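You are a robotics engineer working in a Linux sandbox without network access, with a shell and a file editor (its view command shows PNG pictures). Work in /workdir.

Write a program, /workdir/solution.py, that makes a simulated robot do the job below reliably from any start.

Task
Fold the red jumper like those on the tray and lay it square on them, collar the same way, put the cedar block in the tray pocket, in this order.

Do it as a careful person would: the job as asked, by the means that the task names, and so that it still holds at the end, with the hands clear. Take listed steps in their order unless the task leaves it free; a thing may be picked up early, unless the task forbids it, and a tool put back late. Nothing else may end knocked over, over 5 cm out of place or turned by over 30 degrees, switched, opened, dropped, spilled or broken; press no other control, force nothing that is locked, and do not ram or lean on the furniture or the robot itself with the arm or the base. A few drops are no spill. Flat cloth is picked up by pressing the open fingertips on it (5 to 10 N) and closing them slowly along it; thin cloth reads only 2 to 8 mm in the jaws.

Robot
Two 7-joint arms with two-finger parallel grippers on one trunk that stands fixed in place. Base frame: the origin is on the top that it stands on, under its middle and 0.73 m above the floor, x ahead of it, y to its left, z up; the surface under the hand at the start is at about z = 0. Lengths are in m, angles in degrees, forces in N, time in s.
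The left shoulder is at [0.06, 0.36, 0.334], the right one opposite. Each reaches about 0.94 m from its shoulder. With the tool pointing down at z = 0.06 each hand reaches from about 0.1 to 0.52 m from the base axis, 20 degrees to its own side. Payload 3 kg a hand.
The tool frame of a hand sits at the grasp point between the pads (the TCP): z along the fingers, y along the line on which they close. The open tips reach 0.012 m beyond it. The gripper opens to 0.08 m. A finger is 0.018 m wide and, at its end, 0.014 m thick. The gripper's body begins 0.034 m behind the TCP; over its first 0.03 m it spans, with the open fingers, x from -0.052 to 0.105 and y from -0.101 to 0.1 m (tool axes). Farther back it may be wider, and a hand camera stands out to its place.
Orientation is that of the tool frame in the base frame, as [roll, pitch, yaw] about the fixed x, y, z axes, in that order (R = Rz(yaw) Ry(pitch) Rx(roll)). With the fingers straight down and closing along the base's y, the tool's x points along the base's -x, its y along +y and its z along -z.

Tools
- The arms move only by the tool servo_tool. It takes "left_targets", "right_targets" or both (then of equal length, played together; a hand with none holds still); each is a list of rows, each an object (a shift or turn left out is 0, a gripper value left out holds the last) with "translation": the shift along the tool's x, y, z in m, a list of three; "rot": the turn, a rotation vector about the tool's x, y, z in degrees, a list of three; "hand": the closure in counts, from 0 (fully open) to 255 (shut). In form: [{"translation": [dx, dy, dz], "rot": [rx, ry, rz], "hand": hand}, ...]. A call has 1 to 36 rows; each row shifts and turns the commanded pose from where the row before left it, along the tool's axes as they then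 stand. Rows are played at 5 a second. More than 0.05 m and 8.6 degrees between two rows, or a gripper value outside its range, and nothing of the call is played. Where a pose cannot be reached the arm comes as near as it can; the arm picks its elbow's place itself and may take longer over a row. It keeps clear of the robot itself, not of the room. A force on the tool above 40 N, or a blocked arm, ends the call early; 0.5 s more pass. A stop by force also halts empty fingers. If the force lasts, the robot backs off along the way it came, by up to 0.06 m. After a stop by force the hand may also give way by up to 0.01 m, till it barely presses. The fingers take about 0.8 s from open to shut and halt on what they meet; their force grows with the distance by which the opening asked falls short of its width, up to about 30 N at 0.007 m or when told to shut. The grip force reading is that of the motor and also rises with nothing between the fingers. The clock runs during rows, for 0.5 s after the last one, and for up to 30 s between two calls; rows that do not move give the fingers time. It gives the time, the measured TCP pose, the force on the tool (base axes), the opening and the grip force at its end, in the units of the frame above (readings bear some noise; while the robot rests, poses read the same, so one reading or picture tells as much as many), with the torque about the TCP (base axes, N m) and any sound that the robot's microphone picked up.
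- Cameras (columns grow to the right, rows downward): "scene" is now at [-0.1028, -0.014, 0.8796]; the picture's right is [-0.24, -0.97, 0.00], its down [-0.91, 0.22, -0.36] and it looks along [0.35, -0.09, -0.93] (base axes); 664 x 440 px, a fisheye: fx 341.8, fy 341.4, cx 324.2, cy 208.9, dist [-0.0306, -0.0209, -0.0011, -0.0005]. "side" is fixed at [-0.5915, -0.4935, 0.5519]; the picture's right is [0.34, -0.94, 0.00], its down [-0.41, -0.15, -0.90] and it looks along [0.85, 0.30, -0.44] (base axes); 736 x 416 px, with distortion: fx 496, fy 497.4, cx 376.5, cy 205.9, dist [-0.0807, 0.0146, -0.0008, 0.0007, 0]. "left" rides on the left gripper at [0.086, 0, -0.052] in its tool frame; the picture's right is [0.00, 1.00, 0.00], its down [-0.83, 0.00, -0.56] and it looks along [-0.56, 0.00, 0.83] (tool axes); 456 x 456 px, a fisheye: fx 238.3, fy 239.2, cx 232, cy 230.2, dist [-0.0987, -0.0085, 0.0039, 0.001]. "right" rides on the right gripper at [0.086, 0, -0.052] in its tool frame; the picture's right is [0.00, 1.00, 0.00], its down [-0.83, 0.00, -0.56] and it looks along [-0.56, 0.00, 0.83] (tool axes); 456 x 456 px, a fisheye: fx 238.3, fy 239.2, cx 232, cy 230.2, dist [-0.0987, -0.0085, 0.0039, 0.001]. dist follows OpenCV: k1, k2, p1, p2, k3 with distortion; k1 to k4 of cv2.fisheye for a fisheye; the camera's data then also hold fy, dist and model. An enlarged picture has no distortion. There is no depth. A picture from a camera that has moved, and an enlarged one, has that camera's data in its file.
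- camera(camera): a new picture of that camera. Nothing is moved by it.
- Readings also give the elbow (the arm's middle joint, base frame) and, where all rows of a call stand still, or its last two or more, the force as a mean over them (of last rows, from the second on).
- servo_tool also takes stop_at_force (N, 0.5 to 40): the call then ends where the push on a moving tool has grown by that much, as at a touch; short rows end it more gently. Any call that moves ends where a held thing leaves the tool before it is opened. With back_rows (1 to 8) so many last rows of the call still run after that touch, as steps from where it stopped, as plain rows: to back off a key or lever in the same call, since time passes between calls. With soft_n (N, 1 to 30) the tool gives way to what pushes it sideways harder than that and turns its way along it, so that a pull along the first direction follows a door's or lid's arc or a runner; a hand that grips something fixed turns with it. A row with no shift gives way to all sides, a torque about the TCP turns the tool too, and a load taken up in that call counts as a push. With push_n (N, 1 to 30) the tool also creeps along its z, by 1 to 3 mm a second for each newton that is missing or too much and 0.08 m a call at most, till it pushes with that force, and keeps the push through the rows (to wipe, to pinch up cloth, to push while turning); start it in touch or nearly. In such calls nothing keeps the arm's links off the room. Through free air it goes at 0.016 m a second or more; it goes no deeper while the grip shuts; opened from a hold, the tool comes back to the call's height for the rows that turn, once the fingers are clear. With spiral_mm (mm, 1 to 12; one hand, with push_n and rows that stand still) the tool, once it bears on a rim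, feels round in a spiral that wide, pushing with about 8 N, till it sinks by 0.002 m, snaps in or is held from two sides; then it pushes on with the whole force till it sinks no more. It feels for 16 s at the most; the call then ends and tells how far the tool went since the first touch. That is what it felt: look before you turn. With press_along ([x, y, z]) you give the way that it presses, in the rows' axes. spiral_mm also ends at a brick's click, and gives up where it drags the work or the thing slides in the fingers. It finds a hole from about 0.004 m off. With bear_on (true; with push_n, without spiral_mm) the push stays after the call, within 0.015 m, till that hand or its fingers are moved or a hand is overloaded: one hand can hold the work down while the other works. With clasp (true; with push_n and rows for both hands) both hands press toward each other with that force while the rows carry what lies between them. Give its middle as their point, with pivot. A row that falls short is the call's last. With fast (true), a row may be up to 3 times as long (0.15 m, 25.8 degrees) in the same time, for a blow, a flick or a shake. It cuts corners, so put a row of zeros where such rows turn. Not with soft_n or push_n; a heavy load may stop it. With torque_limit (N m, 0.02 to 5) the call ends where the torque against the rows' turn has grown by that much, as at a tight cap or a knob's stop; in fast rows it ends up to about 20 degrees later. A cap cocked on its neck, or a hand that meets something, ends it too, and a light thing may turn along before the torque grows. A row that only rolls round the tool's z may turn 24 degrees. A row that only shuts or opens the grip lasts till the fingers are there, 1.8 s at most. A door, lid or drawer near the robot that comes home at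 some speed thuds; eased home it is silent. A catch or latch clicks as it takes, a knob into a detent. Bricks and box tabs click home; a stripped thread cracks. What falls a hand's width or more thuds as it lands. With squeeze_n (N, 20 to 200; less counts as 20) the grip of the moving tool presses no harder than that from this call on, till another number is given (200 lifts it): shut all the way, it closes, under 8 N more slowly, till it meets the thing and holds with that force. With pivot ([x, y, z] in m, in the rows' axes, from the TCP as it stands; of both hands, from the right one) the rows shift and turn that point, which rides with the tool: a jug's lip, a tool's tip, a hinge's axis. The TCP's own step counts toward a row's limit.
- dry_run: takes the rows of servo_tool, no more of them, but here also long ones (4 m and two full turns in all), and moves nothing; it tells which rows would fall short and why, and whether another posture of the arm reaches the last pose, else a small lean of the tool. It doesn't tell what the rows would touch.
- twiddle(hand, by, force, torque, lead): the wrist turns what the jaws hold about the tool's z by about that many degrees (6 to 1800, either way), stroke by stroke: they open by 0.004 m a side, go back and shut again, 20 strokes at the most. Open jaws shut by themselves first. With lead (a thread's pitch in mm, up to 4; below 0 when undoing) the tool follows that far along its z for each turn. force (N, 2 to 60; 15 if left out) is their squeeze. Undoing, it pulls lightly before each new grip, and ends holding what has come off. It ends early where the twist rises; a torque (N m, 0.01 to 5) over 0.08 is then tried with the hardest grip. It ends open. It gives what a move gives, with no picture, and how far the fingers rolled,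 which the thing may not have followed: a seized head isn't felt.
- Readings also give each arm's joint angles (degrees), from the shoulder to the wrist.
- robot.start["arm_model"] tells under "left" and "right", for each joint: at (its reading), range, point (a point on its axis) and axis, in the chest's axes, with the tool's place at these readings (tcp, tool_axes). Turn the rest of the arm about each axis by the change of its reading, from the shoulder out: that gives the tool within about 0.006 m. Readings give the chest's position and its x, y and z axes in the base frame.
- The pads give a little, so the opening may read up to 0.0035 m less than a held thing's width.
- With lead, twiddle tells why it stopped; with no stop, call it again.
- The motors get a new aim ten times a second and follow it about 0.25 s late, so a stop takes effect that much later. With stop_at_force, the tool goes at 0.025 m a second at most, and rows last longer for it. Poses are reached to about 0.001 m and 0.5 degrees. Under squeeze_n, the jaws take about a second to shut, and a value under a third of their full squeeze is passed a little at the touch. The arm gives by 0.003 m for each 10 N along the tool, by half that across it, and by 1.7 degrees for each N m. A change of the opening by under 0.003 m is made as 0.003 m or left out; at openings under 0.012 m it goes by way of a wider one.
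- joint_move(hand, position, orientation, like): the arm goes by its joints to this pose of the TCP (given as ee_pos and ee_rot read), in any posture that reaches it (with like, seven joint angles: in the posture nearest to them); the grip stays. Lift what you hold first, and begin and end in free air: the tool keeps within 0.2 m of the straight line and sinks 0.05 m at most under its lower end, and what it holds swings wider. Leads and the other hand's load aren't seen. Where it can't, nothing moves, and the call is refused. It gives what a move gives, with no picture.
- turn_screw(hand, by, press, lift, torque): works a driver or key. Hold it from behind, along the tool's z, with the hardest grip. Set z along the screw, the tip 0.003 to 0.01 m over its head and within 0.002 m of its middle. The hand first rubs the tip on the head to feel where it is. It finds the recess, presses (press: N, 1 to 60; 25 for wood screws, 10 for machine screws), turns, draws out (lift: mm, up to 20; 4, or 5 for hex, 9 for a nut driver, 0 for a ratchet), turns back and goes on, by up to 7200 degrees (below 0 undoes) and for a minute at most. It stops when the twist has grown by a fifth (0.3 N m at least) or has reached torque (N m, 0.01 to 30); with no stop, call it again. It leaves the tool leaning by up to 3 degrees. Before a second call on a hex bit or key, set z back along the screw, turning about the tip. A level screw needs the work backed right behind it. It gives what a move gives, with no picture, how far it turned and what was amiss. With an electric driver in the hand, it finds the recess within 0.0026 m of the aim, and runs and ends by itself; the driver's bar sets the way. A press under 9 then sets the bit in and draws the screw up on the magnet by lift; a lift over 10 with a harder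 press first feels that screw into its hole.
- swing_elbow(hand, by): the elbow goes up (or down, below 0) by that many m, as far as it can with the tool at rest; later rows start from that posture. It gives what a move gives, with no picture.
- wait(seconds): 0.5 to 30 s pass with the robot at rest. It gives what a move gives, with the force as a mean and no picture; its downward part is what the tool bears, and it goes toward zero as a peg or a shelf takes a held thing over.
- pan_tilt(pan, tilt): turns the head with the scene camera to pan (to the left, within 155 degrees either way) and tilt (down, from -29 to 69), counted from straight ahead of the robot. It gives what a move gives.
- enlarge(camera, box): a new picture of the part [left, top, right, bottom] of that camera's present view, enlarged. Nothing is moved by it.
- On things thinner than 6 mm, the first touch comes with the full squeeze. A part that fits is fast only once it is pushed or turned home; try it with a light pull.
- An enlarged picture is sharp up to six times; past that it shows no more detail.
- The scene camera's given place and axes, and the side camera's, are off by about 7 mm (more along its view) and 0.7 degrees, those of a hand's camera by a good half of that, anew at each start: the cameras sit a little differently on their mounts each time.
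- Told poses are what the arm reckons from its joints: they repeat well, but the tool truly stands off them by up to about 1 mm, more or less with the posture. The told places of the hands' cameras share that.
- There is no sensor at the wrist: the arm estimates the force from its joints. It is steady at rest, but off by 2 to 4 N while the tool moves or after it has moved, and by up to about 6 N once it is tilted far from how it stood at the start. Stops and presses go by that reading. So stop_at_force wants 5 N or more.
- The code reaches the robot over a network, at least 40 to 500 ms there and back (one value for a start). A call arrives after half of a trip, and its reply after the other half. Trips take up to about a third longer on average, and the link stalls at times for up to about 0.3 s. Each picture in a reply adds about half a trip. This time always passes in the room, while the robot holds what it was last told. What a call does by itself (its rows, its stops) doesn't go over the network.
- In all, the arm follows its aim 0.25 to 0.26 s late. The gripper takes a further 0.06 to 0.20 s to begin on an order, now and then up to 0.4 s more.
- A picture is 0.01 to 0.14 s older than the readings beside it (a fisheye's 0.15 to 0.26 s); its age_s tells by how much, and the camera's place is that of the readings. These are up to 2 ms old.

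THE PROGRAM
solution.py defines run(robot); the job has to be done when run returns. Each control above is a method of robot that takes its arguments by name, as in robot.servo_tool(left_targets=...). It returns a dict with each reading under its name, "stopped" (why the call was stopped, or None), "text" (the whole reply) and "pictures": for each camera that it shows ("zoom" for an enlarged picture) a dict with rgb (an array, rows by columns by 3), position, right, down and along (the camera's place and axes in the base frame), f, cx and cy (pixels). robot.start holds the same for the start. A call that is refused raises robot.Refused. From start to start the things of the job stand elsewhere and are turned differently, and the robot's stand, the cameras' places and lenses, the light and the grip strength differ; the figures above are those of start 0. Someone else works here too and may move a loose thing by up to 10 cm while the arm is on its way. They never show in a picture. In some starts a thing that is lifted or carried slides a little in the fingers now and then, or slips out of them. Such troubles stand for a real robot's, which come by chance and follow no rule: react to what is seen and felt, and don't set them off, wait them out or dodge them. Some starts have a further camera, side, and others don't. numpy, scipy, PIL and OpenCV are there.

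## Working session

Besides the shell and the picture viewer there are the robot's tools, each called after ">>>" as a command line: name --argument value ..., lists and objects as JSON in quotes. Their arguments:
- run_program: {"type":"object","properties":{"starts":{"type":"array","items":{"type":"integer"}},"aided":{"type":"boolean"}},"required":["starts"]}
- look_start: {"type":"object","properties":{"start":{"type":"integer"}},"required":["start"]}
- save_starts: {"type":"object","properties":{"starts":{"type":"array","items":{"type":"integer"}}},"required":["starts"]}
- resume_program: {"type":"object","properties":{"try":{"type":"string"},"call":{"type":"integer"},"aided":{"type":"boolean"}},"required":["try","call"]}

Start 0 reads:
time: 0.0
left_ee_pos: [0.5489, -0.109, 0.3087]
left_ee_rot: [180.0, 0.0, -180.0]
left_force: [0.0, 0.0, 0.0]
left_wrist_torque: [0.0, 0.0, 0.0]
left_gripper_width: 0.08
left_grasp_force: 0.1
left_joint angles: [40.3, 24.0, 4.2, 88.9, -1.9, 67.1, 44.9]
left_elbow: [0.2111, 0.2242, 0.5889]
right_ee_pos: [0.3808, -0.553, 0.2681]
right_ee_rot: [-179.9, 0.0, -179.8]
right_force: [0.0, 0.0, 0.0]
right_wrist_torque: [0.0, 0.0, 0.0]
right_gripper_width: 0.08
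right_grasp_force: 0.1
right_joint angles: [-32.8, -25.8, 1.8, 155.1, 0.9, 50.7, -31.9]
right_elbow: [0.0079, -0.3238, 0.6539]
chest position: [-0.0, 0.0, 0.334]
chest axes: [[1.0, 0.0004, 0.0], [-0.0004, 1.0, 0.0], [0.0, 0.0, 1.0]]
head pan, tilt: [-13.7, 68.8]
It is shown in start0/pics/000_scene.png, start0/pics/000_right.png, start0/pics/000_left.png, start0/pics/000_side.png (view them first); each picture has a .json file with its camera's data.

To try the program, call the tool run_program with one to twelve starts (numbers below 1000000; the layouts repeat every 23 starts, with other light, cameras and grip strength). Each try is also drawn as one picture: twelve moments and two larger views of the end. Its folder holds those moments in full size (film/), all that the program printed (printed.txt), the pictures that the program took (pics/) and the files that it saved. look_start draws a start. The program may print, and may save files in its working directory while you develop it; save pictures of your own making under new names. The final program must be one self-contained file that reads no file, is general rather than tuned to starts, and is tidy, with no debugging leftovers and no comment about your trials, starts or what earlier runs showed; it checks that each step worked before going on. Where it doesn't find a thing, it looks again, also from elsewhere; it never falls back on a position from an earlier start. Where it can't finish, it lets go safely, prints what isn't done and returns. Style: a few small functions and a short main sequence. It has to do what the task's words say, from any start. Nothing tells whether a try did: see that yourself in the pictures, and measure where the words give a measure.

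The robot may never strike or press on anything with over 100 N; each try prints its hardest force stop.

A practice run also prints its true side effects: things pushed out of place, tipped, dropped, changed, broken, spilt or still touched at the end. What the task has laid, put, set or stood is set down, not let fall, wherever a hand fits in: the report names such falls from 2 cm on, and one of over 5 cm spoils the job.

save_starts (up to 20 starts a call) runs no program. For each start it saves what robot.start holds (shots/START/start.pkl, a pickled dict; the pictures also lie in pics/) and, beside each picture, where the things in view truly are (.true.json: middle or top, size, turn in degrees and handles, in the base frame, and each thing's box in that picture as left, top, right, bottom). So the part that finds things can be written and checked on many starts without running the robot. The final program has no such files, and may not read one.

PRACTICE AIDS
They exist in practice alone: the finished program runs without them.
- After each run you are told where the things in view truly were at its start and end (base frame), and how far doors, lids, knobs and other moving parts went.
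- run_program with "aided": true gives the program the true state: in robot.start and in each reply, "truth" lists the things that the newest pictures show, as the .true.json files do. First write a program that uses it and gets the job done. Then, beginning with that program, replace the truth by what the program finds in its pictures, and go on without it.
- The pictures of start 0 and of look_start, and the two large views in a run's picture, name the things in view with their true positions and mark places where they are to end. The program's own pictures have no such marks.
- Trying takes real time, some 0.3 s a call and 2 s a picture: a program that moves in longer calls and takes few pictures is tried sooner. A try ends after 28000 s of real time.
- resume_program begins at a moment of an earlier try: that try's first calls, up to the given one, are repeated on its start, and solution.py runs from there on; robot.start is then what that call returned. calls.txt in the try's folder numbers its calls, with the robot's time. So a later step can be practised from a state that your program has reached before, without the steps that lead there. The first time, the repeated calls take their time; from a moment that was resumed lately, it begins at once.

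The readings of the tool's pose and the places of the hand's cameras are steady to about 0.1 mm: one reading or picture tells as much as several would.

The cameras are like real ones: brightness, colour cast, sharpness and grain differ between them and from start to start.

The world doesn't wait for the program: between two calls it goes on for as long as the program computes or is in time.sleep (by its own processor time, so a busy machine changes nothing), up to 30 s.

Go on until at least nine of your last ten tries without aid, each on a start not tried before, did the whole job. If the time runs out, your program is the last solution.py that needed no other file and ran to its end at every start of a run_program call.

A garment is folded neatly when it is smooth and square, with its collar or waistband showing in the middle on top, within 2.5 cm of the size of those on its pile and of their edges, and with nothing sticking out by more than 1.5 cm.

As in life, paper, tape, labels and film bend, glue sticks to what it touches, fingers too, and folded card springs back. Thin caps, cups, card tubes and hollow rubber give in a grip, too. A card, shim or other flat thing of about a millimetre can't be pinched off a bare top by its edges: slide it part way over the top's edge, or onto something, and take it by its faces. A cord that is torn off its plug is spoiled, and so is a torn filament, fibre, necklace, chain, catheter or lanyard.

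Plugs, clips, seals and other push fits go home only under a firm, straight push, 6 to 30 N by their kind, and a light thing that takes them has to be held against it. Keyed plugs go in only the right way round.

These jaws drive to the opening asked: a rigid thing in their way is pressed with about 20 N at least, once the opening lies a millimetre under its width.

```bash
cd /workdir; ls -laR . | head -60; nproc; free -g; python3 -V; pip list 2>/dev/null | head -50
```

```text
.:
total 16
drwxr-xr-x  4 agent agent 4096 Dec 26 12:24 .
drwxr-xr-x 22 root  root  4096 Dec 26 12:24 ..
drwxr-xr-x  2 agent agent 4096 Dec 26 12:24 pics
drwxr-xr-x  3 agent agent 4096 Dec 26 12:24 start0

./pics:
total 8
drwxr-xr-x 2 agent agent 4096 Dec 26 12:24 .
drwxr-xr-x 4 agent agent 4096 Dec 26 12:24 ..

./start0:
total 12
drwxr-xr-x 3 agent agent 4096 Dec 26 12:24 .
drwxr-xr-x 4 agent agent 4096 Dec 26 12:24 ..
drwxr-xr-x 2 agent agent 4096 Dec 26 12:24 pics

./start0/pics:
total 1360
drwxr-xr-x 2 agent agent   4096 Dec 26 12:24 .
drwxr-xr-x 3 agent agent   4096 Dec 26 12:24 ..
-rw-r--r-- 1 agent agent    271 Jan  1  1970 000_left.json
-rw-r--r-- 1 agent agent 257415 Jan  1  1970 000_left.png
-rw-r--r-- 1 agent agent    274 Jan  1  1970 000_right.json
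-rw-r--r-- 1 agent agent 265203 Jan  1  1970 000_right.png
-rw-r--r-- 1 agent agent    275 Jan  1  1970 000_scene.json
-rw-r--r-- 1 agent agent 378099 Jan  1  1970 000_scene.png
-rw-r--r-- 1 agent agent    278 Jan  1  1970 000_side.json
-rw-r--r-- 1 agent agent 460506 Jan  1  1970 000_side.png
2
               total        used        free      shared  buff/cache   available
Mem:               3           0           3           0           0           3
Swap:              0           0           0
Python 3.13.15
```

View /workdir/start0/pics/000_scene.png

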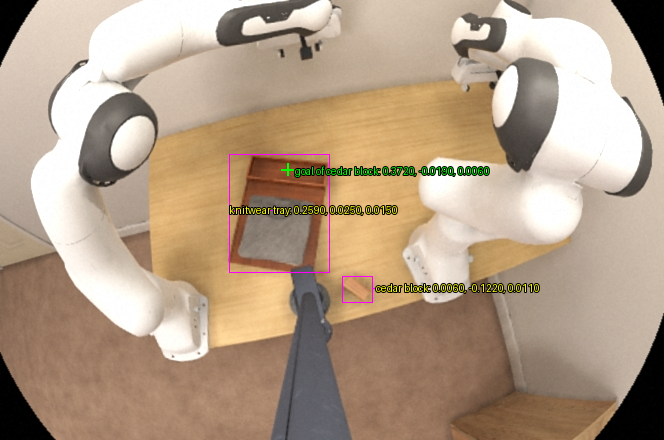

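View /workdir/start0/pics/000_right.png

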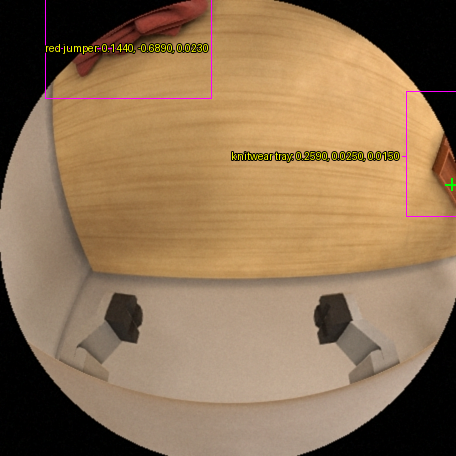

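View /workdir/start0/pics/000_left.png

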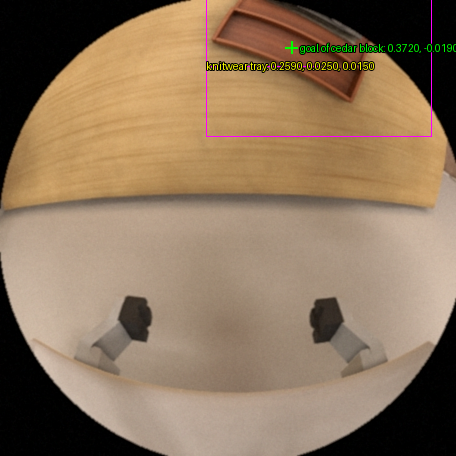

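View /workdir/start0/pics/000_side.png

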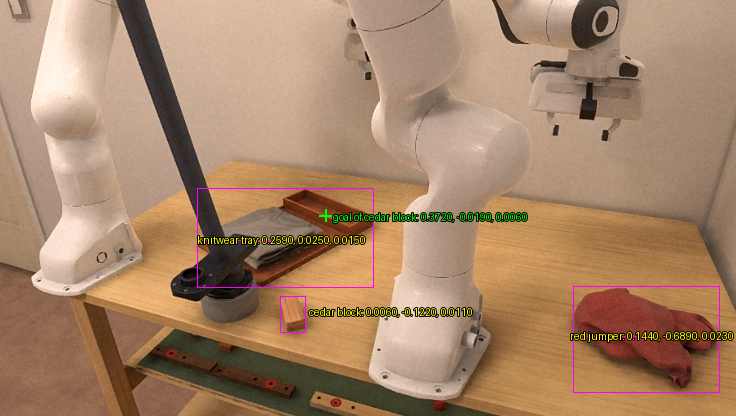

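>>> save_starts --starts '[0,1,2,3,4,5,6,7,8,9,10,11,12,13,14,15,16,17,18,19]'

```text
shots/0: start.pkl, pics/000_scene.true.json, pics/000_right.true.json, pics/000_left.true.json, pics/000_side.true.json
shots/1: start.pkl, pics/000_scene.true.json, pics/000_right.true.json, pics/000_left.true.json, pics/000_side.true.json
shots/2: start.pkl, pics/000_scene.true.json, pics/000_right.true.json, pics/000_left.true.json, pics/000_side.true.json
shots/3: start.pkl, pics/000_scene.true.json, pics/000_right.true.json, pics/000_left.true.json, pics/000_side.true.json
shots/4: start.pkl, pics/000_scene.true.json, pics/000_right.true.json, pics/000_left.true.json, pics/000_side.true.json
shots/5: start.pkl, pics/000_scene.true.json, pics/000_right.true.json, pics/000_left.true.json, pics/000_side.true.json
shots/6: start.pkl, pics/000_scene.true.json, pics/000_right.true.json, pics/000_left.true.json, pics/000_side.true.json
shots/7: start.pkl, pics/000_scene.true.json, pics/000_right.true.json, pics/000_left.true.json, pics/000_side.true.json
shots/8: start.pkl, pics/000_scene.true.json, pics/000_right.true.json, pics/000_left.true.json, pics/000_side.true.json
shots/9: start.pkl, pics/000_scene.true.json, pics/000_right.true.json, pics/000_left.true.json, pics/000_side.true.json
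shots/10: start.pkl, pics/000_scene.true.json, pics/000_right.true.json, pics/000_left.true.json, pics/000_side.true.json
shots/11: start.pkl, pics/000_scene.true.json, pics/000_right.true.json, pics/000_left.true.json, pics/000_side.true.json
shots/12: start.pkl, pics/000_scene.true.json, pics/000_right.true.json, pics/000_left.true.json, pics/000_side.true.json
shots/13: start.pkl, pics/000_scene.true.json, pics/000_right.true.json, pics/000_left.true.json, pics/000_side.true.json
shots/14: start.pkl, pics/000_scene.true.json, pics/000_right.true.json, pics/000_left.true.json, pics/000_side.true.json
shots/15: start.pkl, pics/000_scene.true.json, pics/000_right.true.json, pics/000_left.true.json, pics/000_side.true.json
shots/16: start.pkl, pics/000_scene.true.json, pics/000_right.true.json, pics/000_left.true.json, pics/000_side.true.json
shots/17: start.pkl, pics/000_scene.true.json, pics/000_right.true.json, pics/000_left.true.json, pics/000_side.true.json
shots/18: start.pkl, pics/000_scene.true.json, pics/000_right.true.json, pics/000_left.true.json, pics/000_side.true.json
shots/19: start.pkl, pics/000_scene.true.json, pics/000_right.true.json, pics/000_left.true.json, pics/000_side.true.json
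```

```bash
cd /workdir; cat start0/pics/*.json; python3 -c "
import numpy, scipy, cv2, PIL
print(numpy.__version__, scipy.__version__, cv2.__version__, PIL.__version__)
import pkgutil
print([m.name for m in pkgutil.iter_modules() if not m.name.startswith('_')])
"; which gcc g++ cc clang
```

```text
{"position": [0.4624, -0.1093, 0.3615], "right": [0.0007, 1.0, -0.0], "down": [0.8256, -0.0006, 0.5643], "along": [0.5643, -0.0005, -0.8256], "f": 238.3, "cx": 232.0, "cy": 230.2, "fy": 239.2, "dist": [-0.0987, -0.0085, 0.0039, 0.001], "model": "fisheye", "age_s": 0.167}{"position": [0.2943, -0.5538, 0.3189], "right": [-0.0017, 1.0, -0.0016], "down": [0.8261, 0.0024, 0.5636], "along": [0.5636, -0.0004, -0.8261], "f": 238.3, "cx": 232.0, "cy": 230.2, "fy": 239.2, "dist": [-0.0987, -0.0085, 0.0039, 0.001], "model": "fisheye", "age_s": 0.242}{"position": [-0.1028, -0.014, 0.8796], "right": [-0.236, -0.9717, 0.0], "down": [-0.9057, 0.22, -0.3624], "along": [0.3521, -0.0855, -0.932], "f": 341.8, "cx": 324.2, "cy": 208.9, "fy": 341.4, "dist": [-0.0306, -0.0209, -0.0011, -0.0005], "model": "fisheye", "age_s": 0.163}{"position": [-0.5915, -0.4935, 0.5519], "right": [0.3354, -0.9421, 0.0], "down": [-0.4129, -0.147, -0.8988], "along": [0.8467, 0.3015, -0.4383], "f": 496.0, "cx": 376.5, "cy": 205.9, "fy": 497.4, "dist": [-0.0807, 0.0146, -0.0008, 0.0007, 0], "model": "radial", "age_s": 0.078}2.3.5 1.16.1 4.12.0 12.3.0
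['cv2', 'robot_link', 'abc', 'antigravity', 'argparse', 'ast', 'asyncio', 'base64', 'bdb', 'bisect', 'bz2', 'cProfile', 'calendar', 'cmd', 'code', 'codecs', 'codeop', 'collections', 'colorsys', 'compileall', 'concurrent', 'configparser', 'contextlib', 'contextvars', 'copy', 'copyreg', 'csv', 'ctypes', 'curses', 'dataclasses', 'datetime', 'dbm', 'decimal', 'difflib', 'dis', 'doctest', 'email', 'encodings', 'ensurepip', 'enum', 'filecmp', 'fileinput', 'fnmatch', 'fractions', 'ftplib', 'functools', 'genericpath', 'getopt', 'getpass', 'gettext', 'glob', 'graphlib', 'gzip', 'hashlib', 'heapq', 'hmac', 'html', 'http', 'idlelib', 'imaplib', 'importlib', 'inspect', 'io', 'ipaddress', 'json', 'keyword', 'linecache', 'locale', 'logging', 'lzma', 'mailbox', 'mimetypes', 'modulefinder', 'multiprocessing', 'netrc', 'ntpath', 'nturl2path', 'numbers', 'opcode', 'operator', 'optparse', 'os', 'pathlib', 'pdb', 'pickle', 'pickletools', 'pkgutil', 'platform', 'plistlib', 'poplib', 'posixpath', 'pprint', 'profile', 'pstats', 'pty', 'py_compile', 'pyclbr', 'pydoc', 'pydoc_data', 'queue', 'quopri', 'random', 're', 'reprlib', 'rlcompleter', 'runpy', 'sched', 'secrets', 'selectors', 'shelve', 'shlex', 'shutil', 'signal', 'site', 'smtplib', 'socket', 'socketserver', 'sqlite3', 'sre_compile', 'sre_constants', 'sre_parse', 'ssl', 'stat', 'statistics', 'string', 'stringprep', 'struct', 'subprocess', 'symtable', 'sysconfig', 'tabnanny', 'tarfile', 'tempfile', 'test', 'textwrap', 'this', 'threading', 'timeit', 'tkinter', 'token', 'tokenize', 'tomllib', 'trace', 'traceback', 'tracemalloc', 'tty', 'turtle', 'turtledemo', 'types', 'typing', 'unittest', 'urllib', 'uuid', 'venv', 'warnings', 'wave', 'weakref', 'webbrowser', 'wsgiref', 'xml', 'xmlrpc', 'zipapp', 'zipfile', 'zipimport', 'zoneinfo', 'array',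 'binascii', 'cmath', 'fcntl', 'grp', 'math', 'mmap', 'pyexpat', 'readline', 'resource', 'select', 'syslog', 'termios', 'unicodedata', 'xxlimited', 'xxlimited_35', 'xxsubtype', 'zlib', 'OpenGL', 'PIL', 'absl', 'etils', 'fsspec', 'glfw', 'importlib_resources', 'mujoco', 'numpy', 'scipy', 'typing_extensions', 'zipp']which: no gcc in (/usr/local/sbin:/usr/local/bin:/usr/sbin:/usr/bin:/sbin:/bin)
which: no g++ in (/usr/local/sbin:/usr/local/bin:/usr/sbin:/usr/bin:/sbin:/bin)
which: no cc in (/usr/local/sbin:/usr/local/bin:/usr/sbin:/usr/bin:/sbin:/bin)
which: no clang in (/usr/local/sbin:/usr/local/bin:/usr/sbin:/usr/bin:/sbin:/bin)
```

>>> save_starts --starts '[20,21,22,23,24,25,26,27,28,29,30,31,32,33,34,35,36,37,38,39]'

```text
shots/20: start.pkl, pics/000_scene.true.json, pics/000_right.true.json, pics/000_left.true.json, pics/000_side.true.json
shots/21: start.pkl, pics/000_scene.true.json, pics/000_right.true.json, pics/000_left.true.json, pics/000_side.true.json
shots/22: start.pkl, pics/000_scene.true.json, pics/000_right.true.json, pics/000_left.true.json, pics/000_side.true.json
shots/23: start.pkl, pics/000_scene.true.json, pics/000_right.true.json, pics/000_left.true.json, pics/000_side.true.json
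shots/24: start.pkl, pics/000_scene.true.json, pics/000_right.true.json, pics/000_left.true.json, pics/000_side.true.json
shots/25: start.pkl, pics/000_scene.true.json, pics/000_right.true.json, pics/000_left.true.json, pics/000_side.true.json
shots/26: start.pkl, pics/000_scene.true.json, pics/000_right.true.json, pics/000_left.true.json, pics/000_side.true.json
shots/27: start.pkl, pics/000_scene.true.json, pics/000_right.true.json, pics/000_left.true.json, pics/000_side.true.json
shots/28: start.pkl, pics/000_scene.true.json, pics/000_right.true.json, pics/000_left.true.json, pics/000_side.true.json
shots/29: start.pkl, pics/000_scene.true.json, pics/000_right.true.json, pics/000_left.true.json, pics/000_side.true.json
shots/30: start.pkl, pics/000_scene.true.json, pics/000_right.true.json, pics/000_left.true.json, pics/000_side.true.json
shots/31: start.pkl, pics/000_scene.true.json, pics/000_right.true.json, pics/000_left.true.json, pics/000_side.true.json
shots/32: start.pkl, pics/000_scene.true.json, pics/000_right.true.json, pics/000_left.true.json, pics/000_side.true.json
shots/33: start.pkl, pics/000_scene.true.json, pics/000_right.true.json, pics/000_left.true.json, pics/000_side.true.json
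shots/34: start.pkl, pics/000_scene.true.json, pics/000_right.true.json, pics/000_left.true.json, pics/000_side.true.json
shots/35: start.pkl, pics/000_scene.true.json, pics/000_right.true.json, pics/000_left.true.json, pics/000_side.true.json
shots/36: start.pkl, pics/000_scene.true.json, pics/000_right.true.json, pics/000_left.true.json, pics/000_side.true.json
shots/37: start.pkl, pics/000_scene.true.json, pics/000_right.true.json, pics/000_left.true.json, pics/000_side.true.json
shots/38: start.pkl, pics/000_scene.true.json, pics/000_right.true.json, pics/000_left.true.json, pics/000_side.true.json
shots/39: start.pkl, pics/000_scene.true.json, pics/000_right.true.json, pics/000_left.true.json, pics/000_side.true.json
```

```bash
cd /workdir; ls shots/0 shots/0/pics; cat shots/0/pics/*.true.json; python3 -c "
import pickle
d=pickle.load(open('shots/0/start.pkl','rb'))
for k,v in d.items():
    if k=='pictures':
        for c,p in v.items(): print(c,{a:(b if a!='rgb' else b.shape) for a,b in p.items()})
    else: print(k,repr(v))
"
```

```text
shots/0:
pics
start.pkl

shots/0/pics:
000_left.json
000_left.png
000_left.true.json
000_right.json
000_right.png
000_right.true.json
000_scene.json
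000_scene.png
000_scene.true.json
000_side.json
000_side.png
000_side.true.json
{"time_s": 0.0, "things": [{"name": "red jumper", "centre": [0.144, -0.689, 0.023], "corners": [[0.039, -0.736, 0.008], [0.164, -0.81, 0.016], [0.204, -0.628, 0.009], [0.145, -0.583, 0.017]], "top_z": 0.07, "own_corners": [[0.121, -0.622, 0.003], [0.22, -0.787, 0.003], [0.138, -0.76, 0.035], [0.118, -0.665, 0.001]], "lies_open": 0.19, "neck": [0.207, -0.698, 0.004]}, {"name": "cedar block", "centre": [0.006, -0.122, 0.011], "size": [0.07, 0.032, 0.022], "yaw": 39.0, "tilt": 0, "foot_top_z": [0.0, 0.022]}, {"name": "tray pocket", "top": [0.372, -0.019, 0.006], "size": [0.218, 0.065], "yaw": -111.0}, {"name": "knitwear tray", "centre": [0.259, 0.025, 0.015], "size": [0.23, 0.32, 0.03], "yaw": -111.0, "tilt": 0, "foot_top_z": [0.0, 0.03], "box": [206, -6, 431, 136]}]}{"time_s": 0.0, "things": [{"name": "red jumper", "centre": [0.144, -0.689, 0.023], "corners": [[0.039, -0.736, 0.008], [0.164, -0.81, 0.016], [0.204, -0.628, 0.009], [0.145, -0.583, 0.017]], "top_z": 0.07, "own_corners": [[0.121, -0.622, 0.003], [0.22, -0.787, 0.003], [0.138, -0.76, 0.035], [0.118, -0.665, 0.001]], "lies_open": 0.19, "neck": [0.207, -0.698, 0.004], "box": [45, -5, 211, 98]}, {"name": "cedar block", "centre": [0.006, -0.122, 0.011], "size": [0.07, 0.032, 0.022], "yaw": 39.0, "tilt": 0, "foot_top_z": [0.0, 0.022]}, {"name": "tray pocket", "top": [0.372, -0.019, 0.006], "size": [0.218, 0.065], "yaw": -111.0}, {"name": "knitwear tray", "centre": [0.259, 0.025, 0.015], "size": [0.23, 0.32, 0.03], "yaw": -111.0, "tilt": 0, "foot_top_z": [0.0, 0.03], "box": [406, 91, 467, 216]}]}{"time_s": 0.0, "things": [{"name": "red jumper", "centre": [0.144, -0.689, 0.023], "corners": [[0.039, -0.736, 0.008], [0.164, -0.81, 0.016], [0.204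, -0.628, 0.009], [0.145, -0.583, 0.017]], "top_z": 0.07, "own_corners": [[0.121, -0.622, 0.003], [0.22, -0.787, 0.003], [0.138, -0.76, 0.035], [0.118, -0.665, 0.001]], "lies_open": 0.19, "neck": [0.207, -0.698, 0.004]}, {"name": "cedar block", "centre": [0.006, -0.122, 0.011], "size": [0.07, 0.032, 0.022], "yaw": 39.0, "tilt": 0, "foot_top_z": [0.0, 0.022], "box": [342, 276, 372, 302]}, {"name": "tray pocket", "top": [0.372, -0.019, 0.006], "size": [0.218, 0.065], "yaw": -111.0}, {"name": "knitwear tray", "centre": [0.259, 0.025, 0.015], "size": [0.23, 0.32, 0.03], "yaw": -111.0, "tilt": 0, "foot_top_z": [0.0, 0.03], "box": [229, 154, 329, 272]}]}{"time_s": 0.0, "things": [{"name": "red jumper", "centre": [0.144, -0.689, 0.023], "corners": [[0.039, -0.736, 0.008], [0.164, -0.81, 0.016], [0.204, -0.628, 0.009], [0.145, -0.583, 0.017]], "top_z": 0.07, "own_corners": [[0.121, -0.622, 0.003], [0.22, -0.787, 0.003], [0.138, -0.76, 0.035], [0.118, -0.665, 0.001]], "lies_open": 0.19, "neck": [0.207, -0.698, 0.004], "box": [573, 286, 719, 392]}, {"name": "cedar block", "centre": [0.006, -0.122, 0.011], "size": [0.07, 0.032, 0.022], "yaw": 39.0, "tilt": 0, "foot_top_z": [0.0, 0.022], "box": [280, 296, 305, 332]}, {"name": "tray pocket", "top": [0.372, -0.019, 0.006], "size": [0.218, 0.065], "yaw": -111.0}, {"name": "knitwear tray", "centre": [0.259, 0.025, 0.015], "size": [0.23, 0.32, 0.03], "yaw": -111.0, "tilt": 0, "foot_top_z": [0.0, 0.03], "box": [197, 188, 373, 287]}]}stopped None
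text 'time: 0.0\nleft_ee_pos: [0.5489, -0.109, 0.3087]\nleft_ee_rot: [180.0, 0.0, -180.0]\nleft_force: [0.0, 0.0, 0.0]\nleft_wrist_torque: [0.0, 0.0, 0.0]\nleft_gripper_width: 0.08\nleft_grasp_force: 0.1\nleft_joint angles: [40.3, 24.0, 4.2, 88.9, -1.9, 67.1, 44.9]\nleft_elbow: [0.2111, 0.2242, 0.5889]\nright_ee_pos: [0.3808, -0.553, 0.2681]\nright_ee_rot: [-179.9, 0.0, -179.8]\nright_force: [0.0, 0.0, 0.0]\nright_wrist_torque: [0.0, 0.0, 0.0]\nright_gripper_width: 0.08\nright_grasp_force: 0.1\nright_joint angles: [-32.8, -25.8, 1.8, 155.1, 0.9, 50.7, -31.9]\nright_elbow: [0.0079, -0.3238, 0.6539]\nchest position: [-0.0, 0.0, 0.334]\nchest axes: [[1.0, 0.0004, 0.0], [-0.0004, 1.0, 0.0], [0.0, 0.0, 1.0]]\nhead pan, tilt: [-13.7, 68.8]'
time 0.0
left_ee_pos [0.5489, -0.109, 0.3087]
left_ee_rot [180.0, 0.0, -180.0]
left_force [0.0, 0.0, 0.0]
left_wrist_torque [0.0, 0.0, 0.0]
left_gripper_width 0.08
left_grasp_force 0.1
left_joint angles [40.3, 24.0, 4.2, 88.9, -1.9, 67.1, 44.9]
left_elbow [0.2111, 0.2242, 0.5889]
right_ee_pos [0.3808, -0.553, 0.2681]
right_ee_rot [-179.9, 0.0, -179.8]
right_force [0.0, 0.0, 0.0]
right_wrist_torque [0.0, 0.0, 0.0]
right_gripper_width 0.08
right_grasp_force 0.1
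right_joint angles [-32.8, -25.8, 1.8, 155.1, 0.9, 50.7, -31.9]
right_elbow [0.0079, -0.3238, 0.6539]
chest position [-0.0, 0.0, 0.334]
chest axes [[1.0, 0.0004, 0.0], [-0.0004, 1.0, 0.0], [0.0, 0.0, 1.0]]
head pan, tilt [-13.7, 68.8]
scene {'position': array([-0.1028, -0.014 ,  0.8796]), 'right': array([-0.236 , -0.9717,  0.    ]), 'down': array([-0.9057,  0.22  , -0.3624]), 'along': array([ 0.3521, -0.0855, -0.932 ]), 'f': 341.8, 'cx': 324.2, 'cy': 208.9, 'fy': 341.4, 'dist': array([-0.0306, -0.0209, -0.0011, -0.0005]), 'model': 'fisheye', 'age_s': 0.163, 'rgb': (440, 664, 3)}
right {'position': array([ 0.2943, -0.5538,  0.3189]), 'right': array([-0.0017,  1.    , -0.0016]), 'down': array([0.8261, 0.0024, 0.5636]), 'along': array([ 5.636e-01, -4.000e-04, -8.261e-01]), 'f': 238.3, 'cx': 232.0, 'cy': 230.2, 'fy': 239.2, 'dist': array([-0.0987, -0.0085,  0.0039,  0.001 ]), 'model': 'fisheye', 'age_s': 0.242, 'rgb': (456, 456, 3)}
left {'position': array([ 0.4624, -0.1093,  0.3615]), 'right': array([ 7.e-04,  1.e+00, -0.e+00]), 'down': array([ 8.256e-01, -6.000e-04,  5.643e-01]), 'along': array([ 5.643e-01, -5.000e-04, -8.256e-01]), 'f': 238.3, 'cx': 232.0, 'cy': 230.2, 'fy': 239.2, 'dist': array([-0.0987, -0.0085,  0.0039,  0.001 ]), 'model': 'fisheye', 'age_s': 0.167, 'rgb': (456, 456, 3)}
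side {'position': array([-0.5915, -0.4935,  0.5519]), 'right': array([ 0.3354, -0.9421,  0.    ]), 'down': array([-0.4129, -0.147 , -0.8988]), 'along': array([ 0.8467,  0.3015, -0.4383]), 'f': 496.0, 'cx': 376.5, 'cy': 205.9, 'fy': 497.4, 'dist': array([-0.0807,  0.0146, -0.0008,  0.0007,  0.    ]), 'model': 'radial', 'age_s': 0.078, 'rgb': (416, 736, 3)}
arm_model {'left': {'at': [40.33, 24.03, 4.22, 88.93, -1.88, 67.11, 44.92], 'range': [[-164.0, 164.0], [-99.0, 99.0], [-164.0, 164.0], [6.0, 174.0], [-164.0, 164.0], [-33.0, 179.0], [-209.0, 119.0]], 'point': [[0.06, 0.36, 0.0], [0.06, 0.36, 0.0], [0.1581, 0.2767, 0.2887], [0.2114, 0.2235, 0.2552], [0.4866, -0.047, 0.1818], [0.4866, -0.047, 0.1818], [0.5489, -0.1092, 0.0748]], 'axis': [[0.0, 0.0, -1.0], [0.6472, 0.7624, 0.0], [-0.3104, 0.2635, -0.9133], [0.6967, 0.7167, -0.03], [-0.6524, 0.6505, 0.3889], [0.7061, 0.7081, 0.0003], [-0.0003, -0.0002, 1.0]], 'slides': [False, False, False, False, False, False, False], 'tcp': [0.549, -0.1092, -0.0252], 'tool_axes': [[-1.0, -0.0001, -0.0003], [-0.0001, 1.0, 0.0002], [0.0003, 0.0002, -1.0]]}, 'right': {'at': [-32.78, -25.78, 1.75, 155.08, 0.89, 50.69, -31.91], 'range': [[-164.0, 164.0], [-99.0, 99.0], [-164.0, 164.0], [6.0, 174.0], [-164.0, 164.0], [-33.0, 179.0], [-209.0, 119.0]], 'point': [[0.06, -0.36, 0.0], [0.06, -0.36, 0.0], [-0.0555, -0.2856, 0.2846], [0.0083, -0.3237, 0.3205], [0.3059, -0.5067, 0.141], [0.3059, -0.5067, 0.141], [0.3806, -0.5531, 0.034]], 'axis': [[0.0, 0.0, 1.0], [0.5414, 0.8408, 0.0], [-0.3656, 0.2354, 0.9005], [0.518, 0.8553, -0.0133], [0.6574, -0.408, -0.6335], [0.5264, 0.8502, -0.0013], [-0.0006, -0.0011, -1.0]], 'slides': [False, False, False, False, False, False, False], 'tcp': [0.3806, -0.5533, -0.066], 'tool_axes': [[-1.0, -0.0025, 0.0006], [-0.0025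, 1.0, -0.0011], [-0.0006, -0.0011, -1.0]]}}
```

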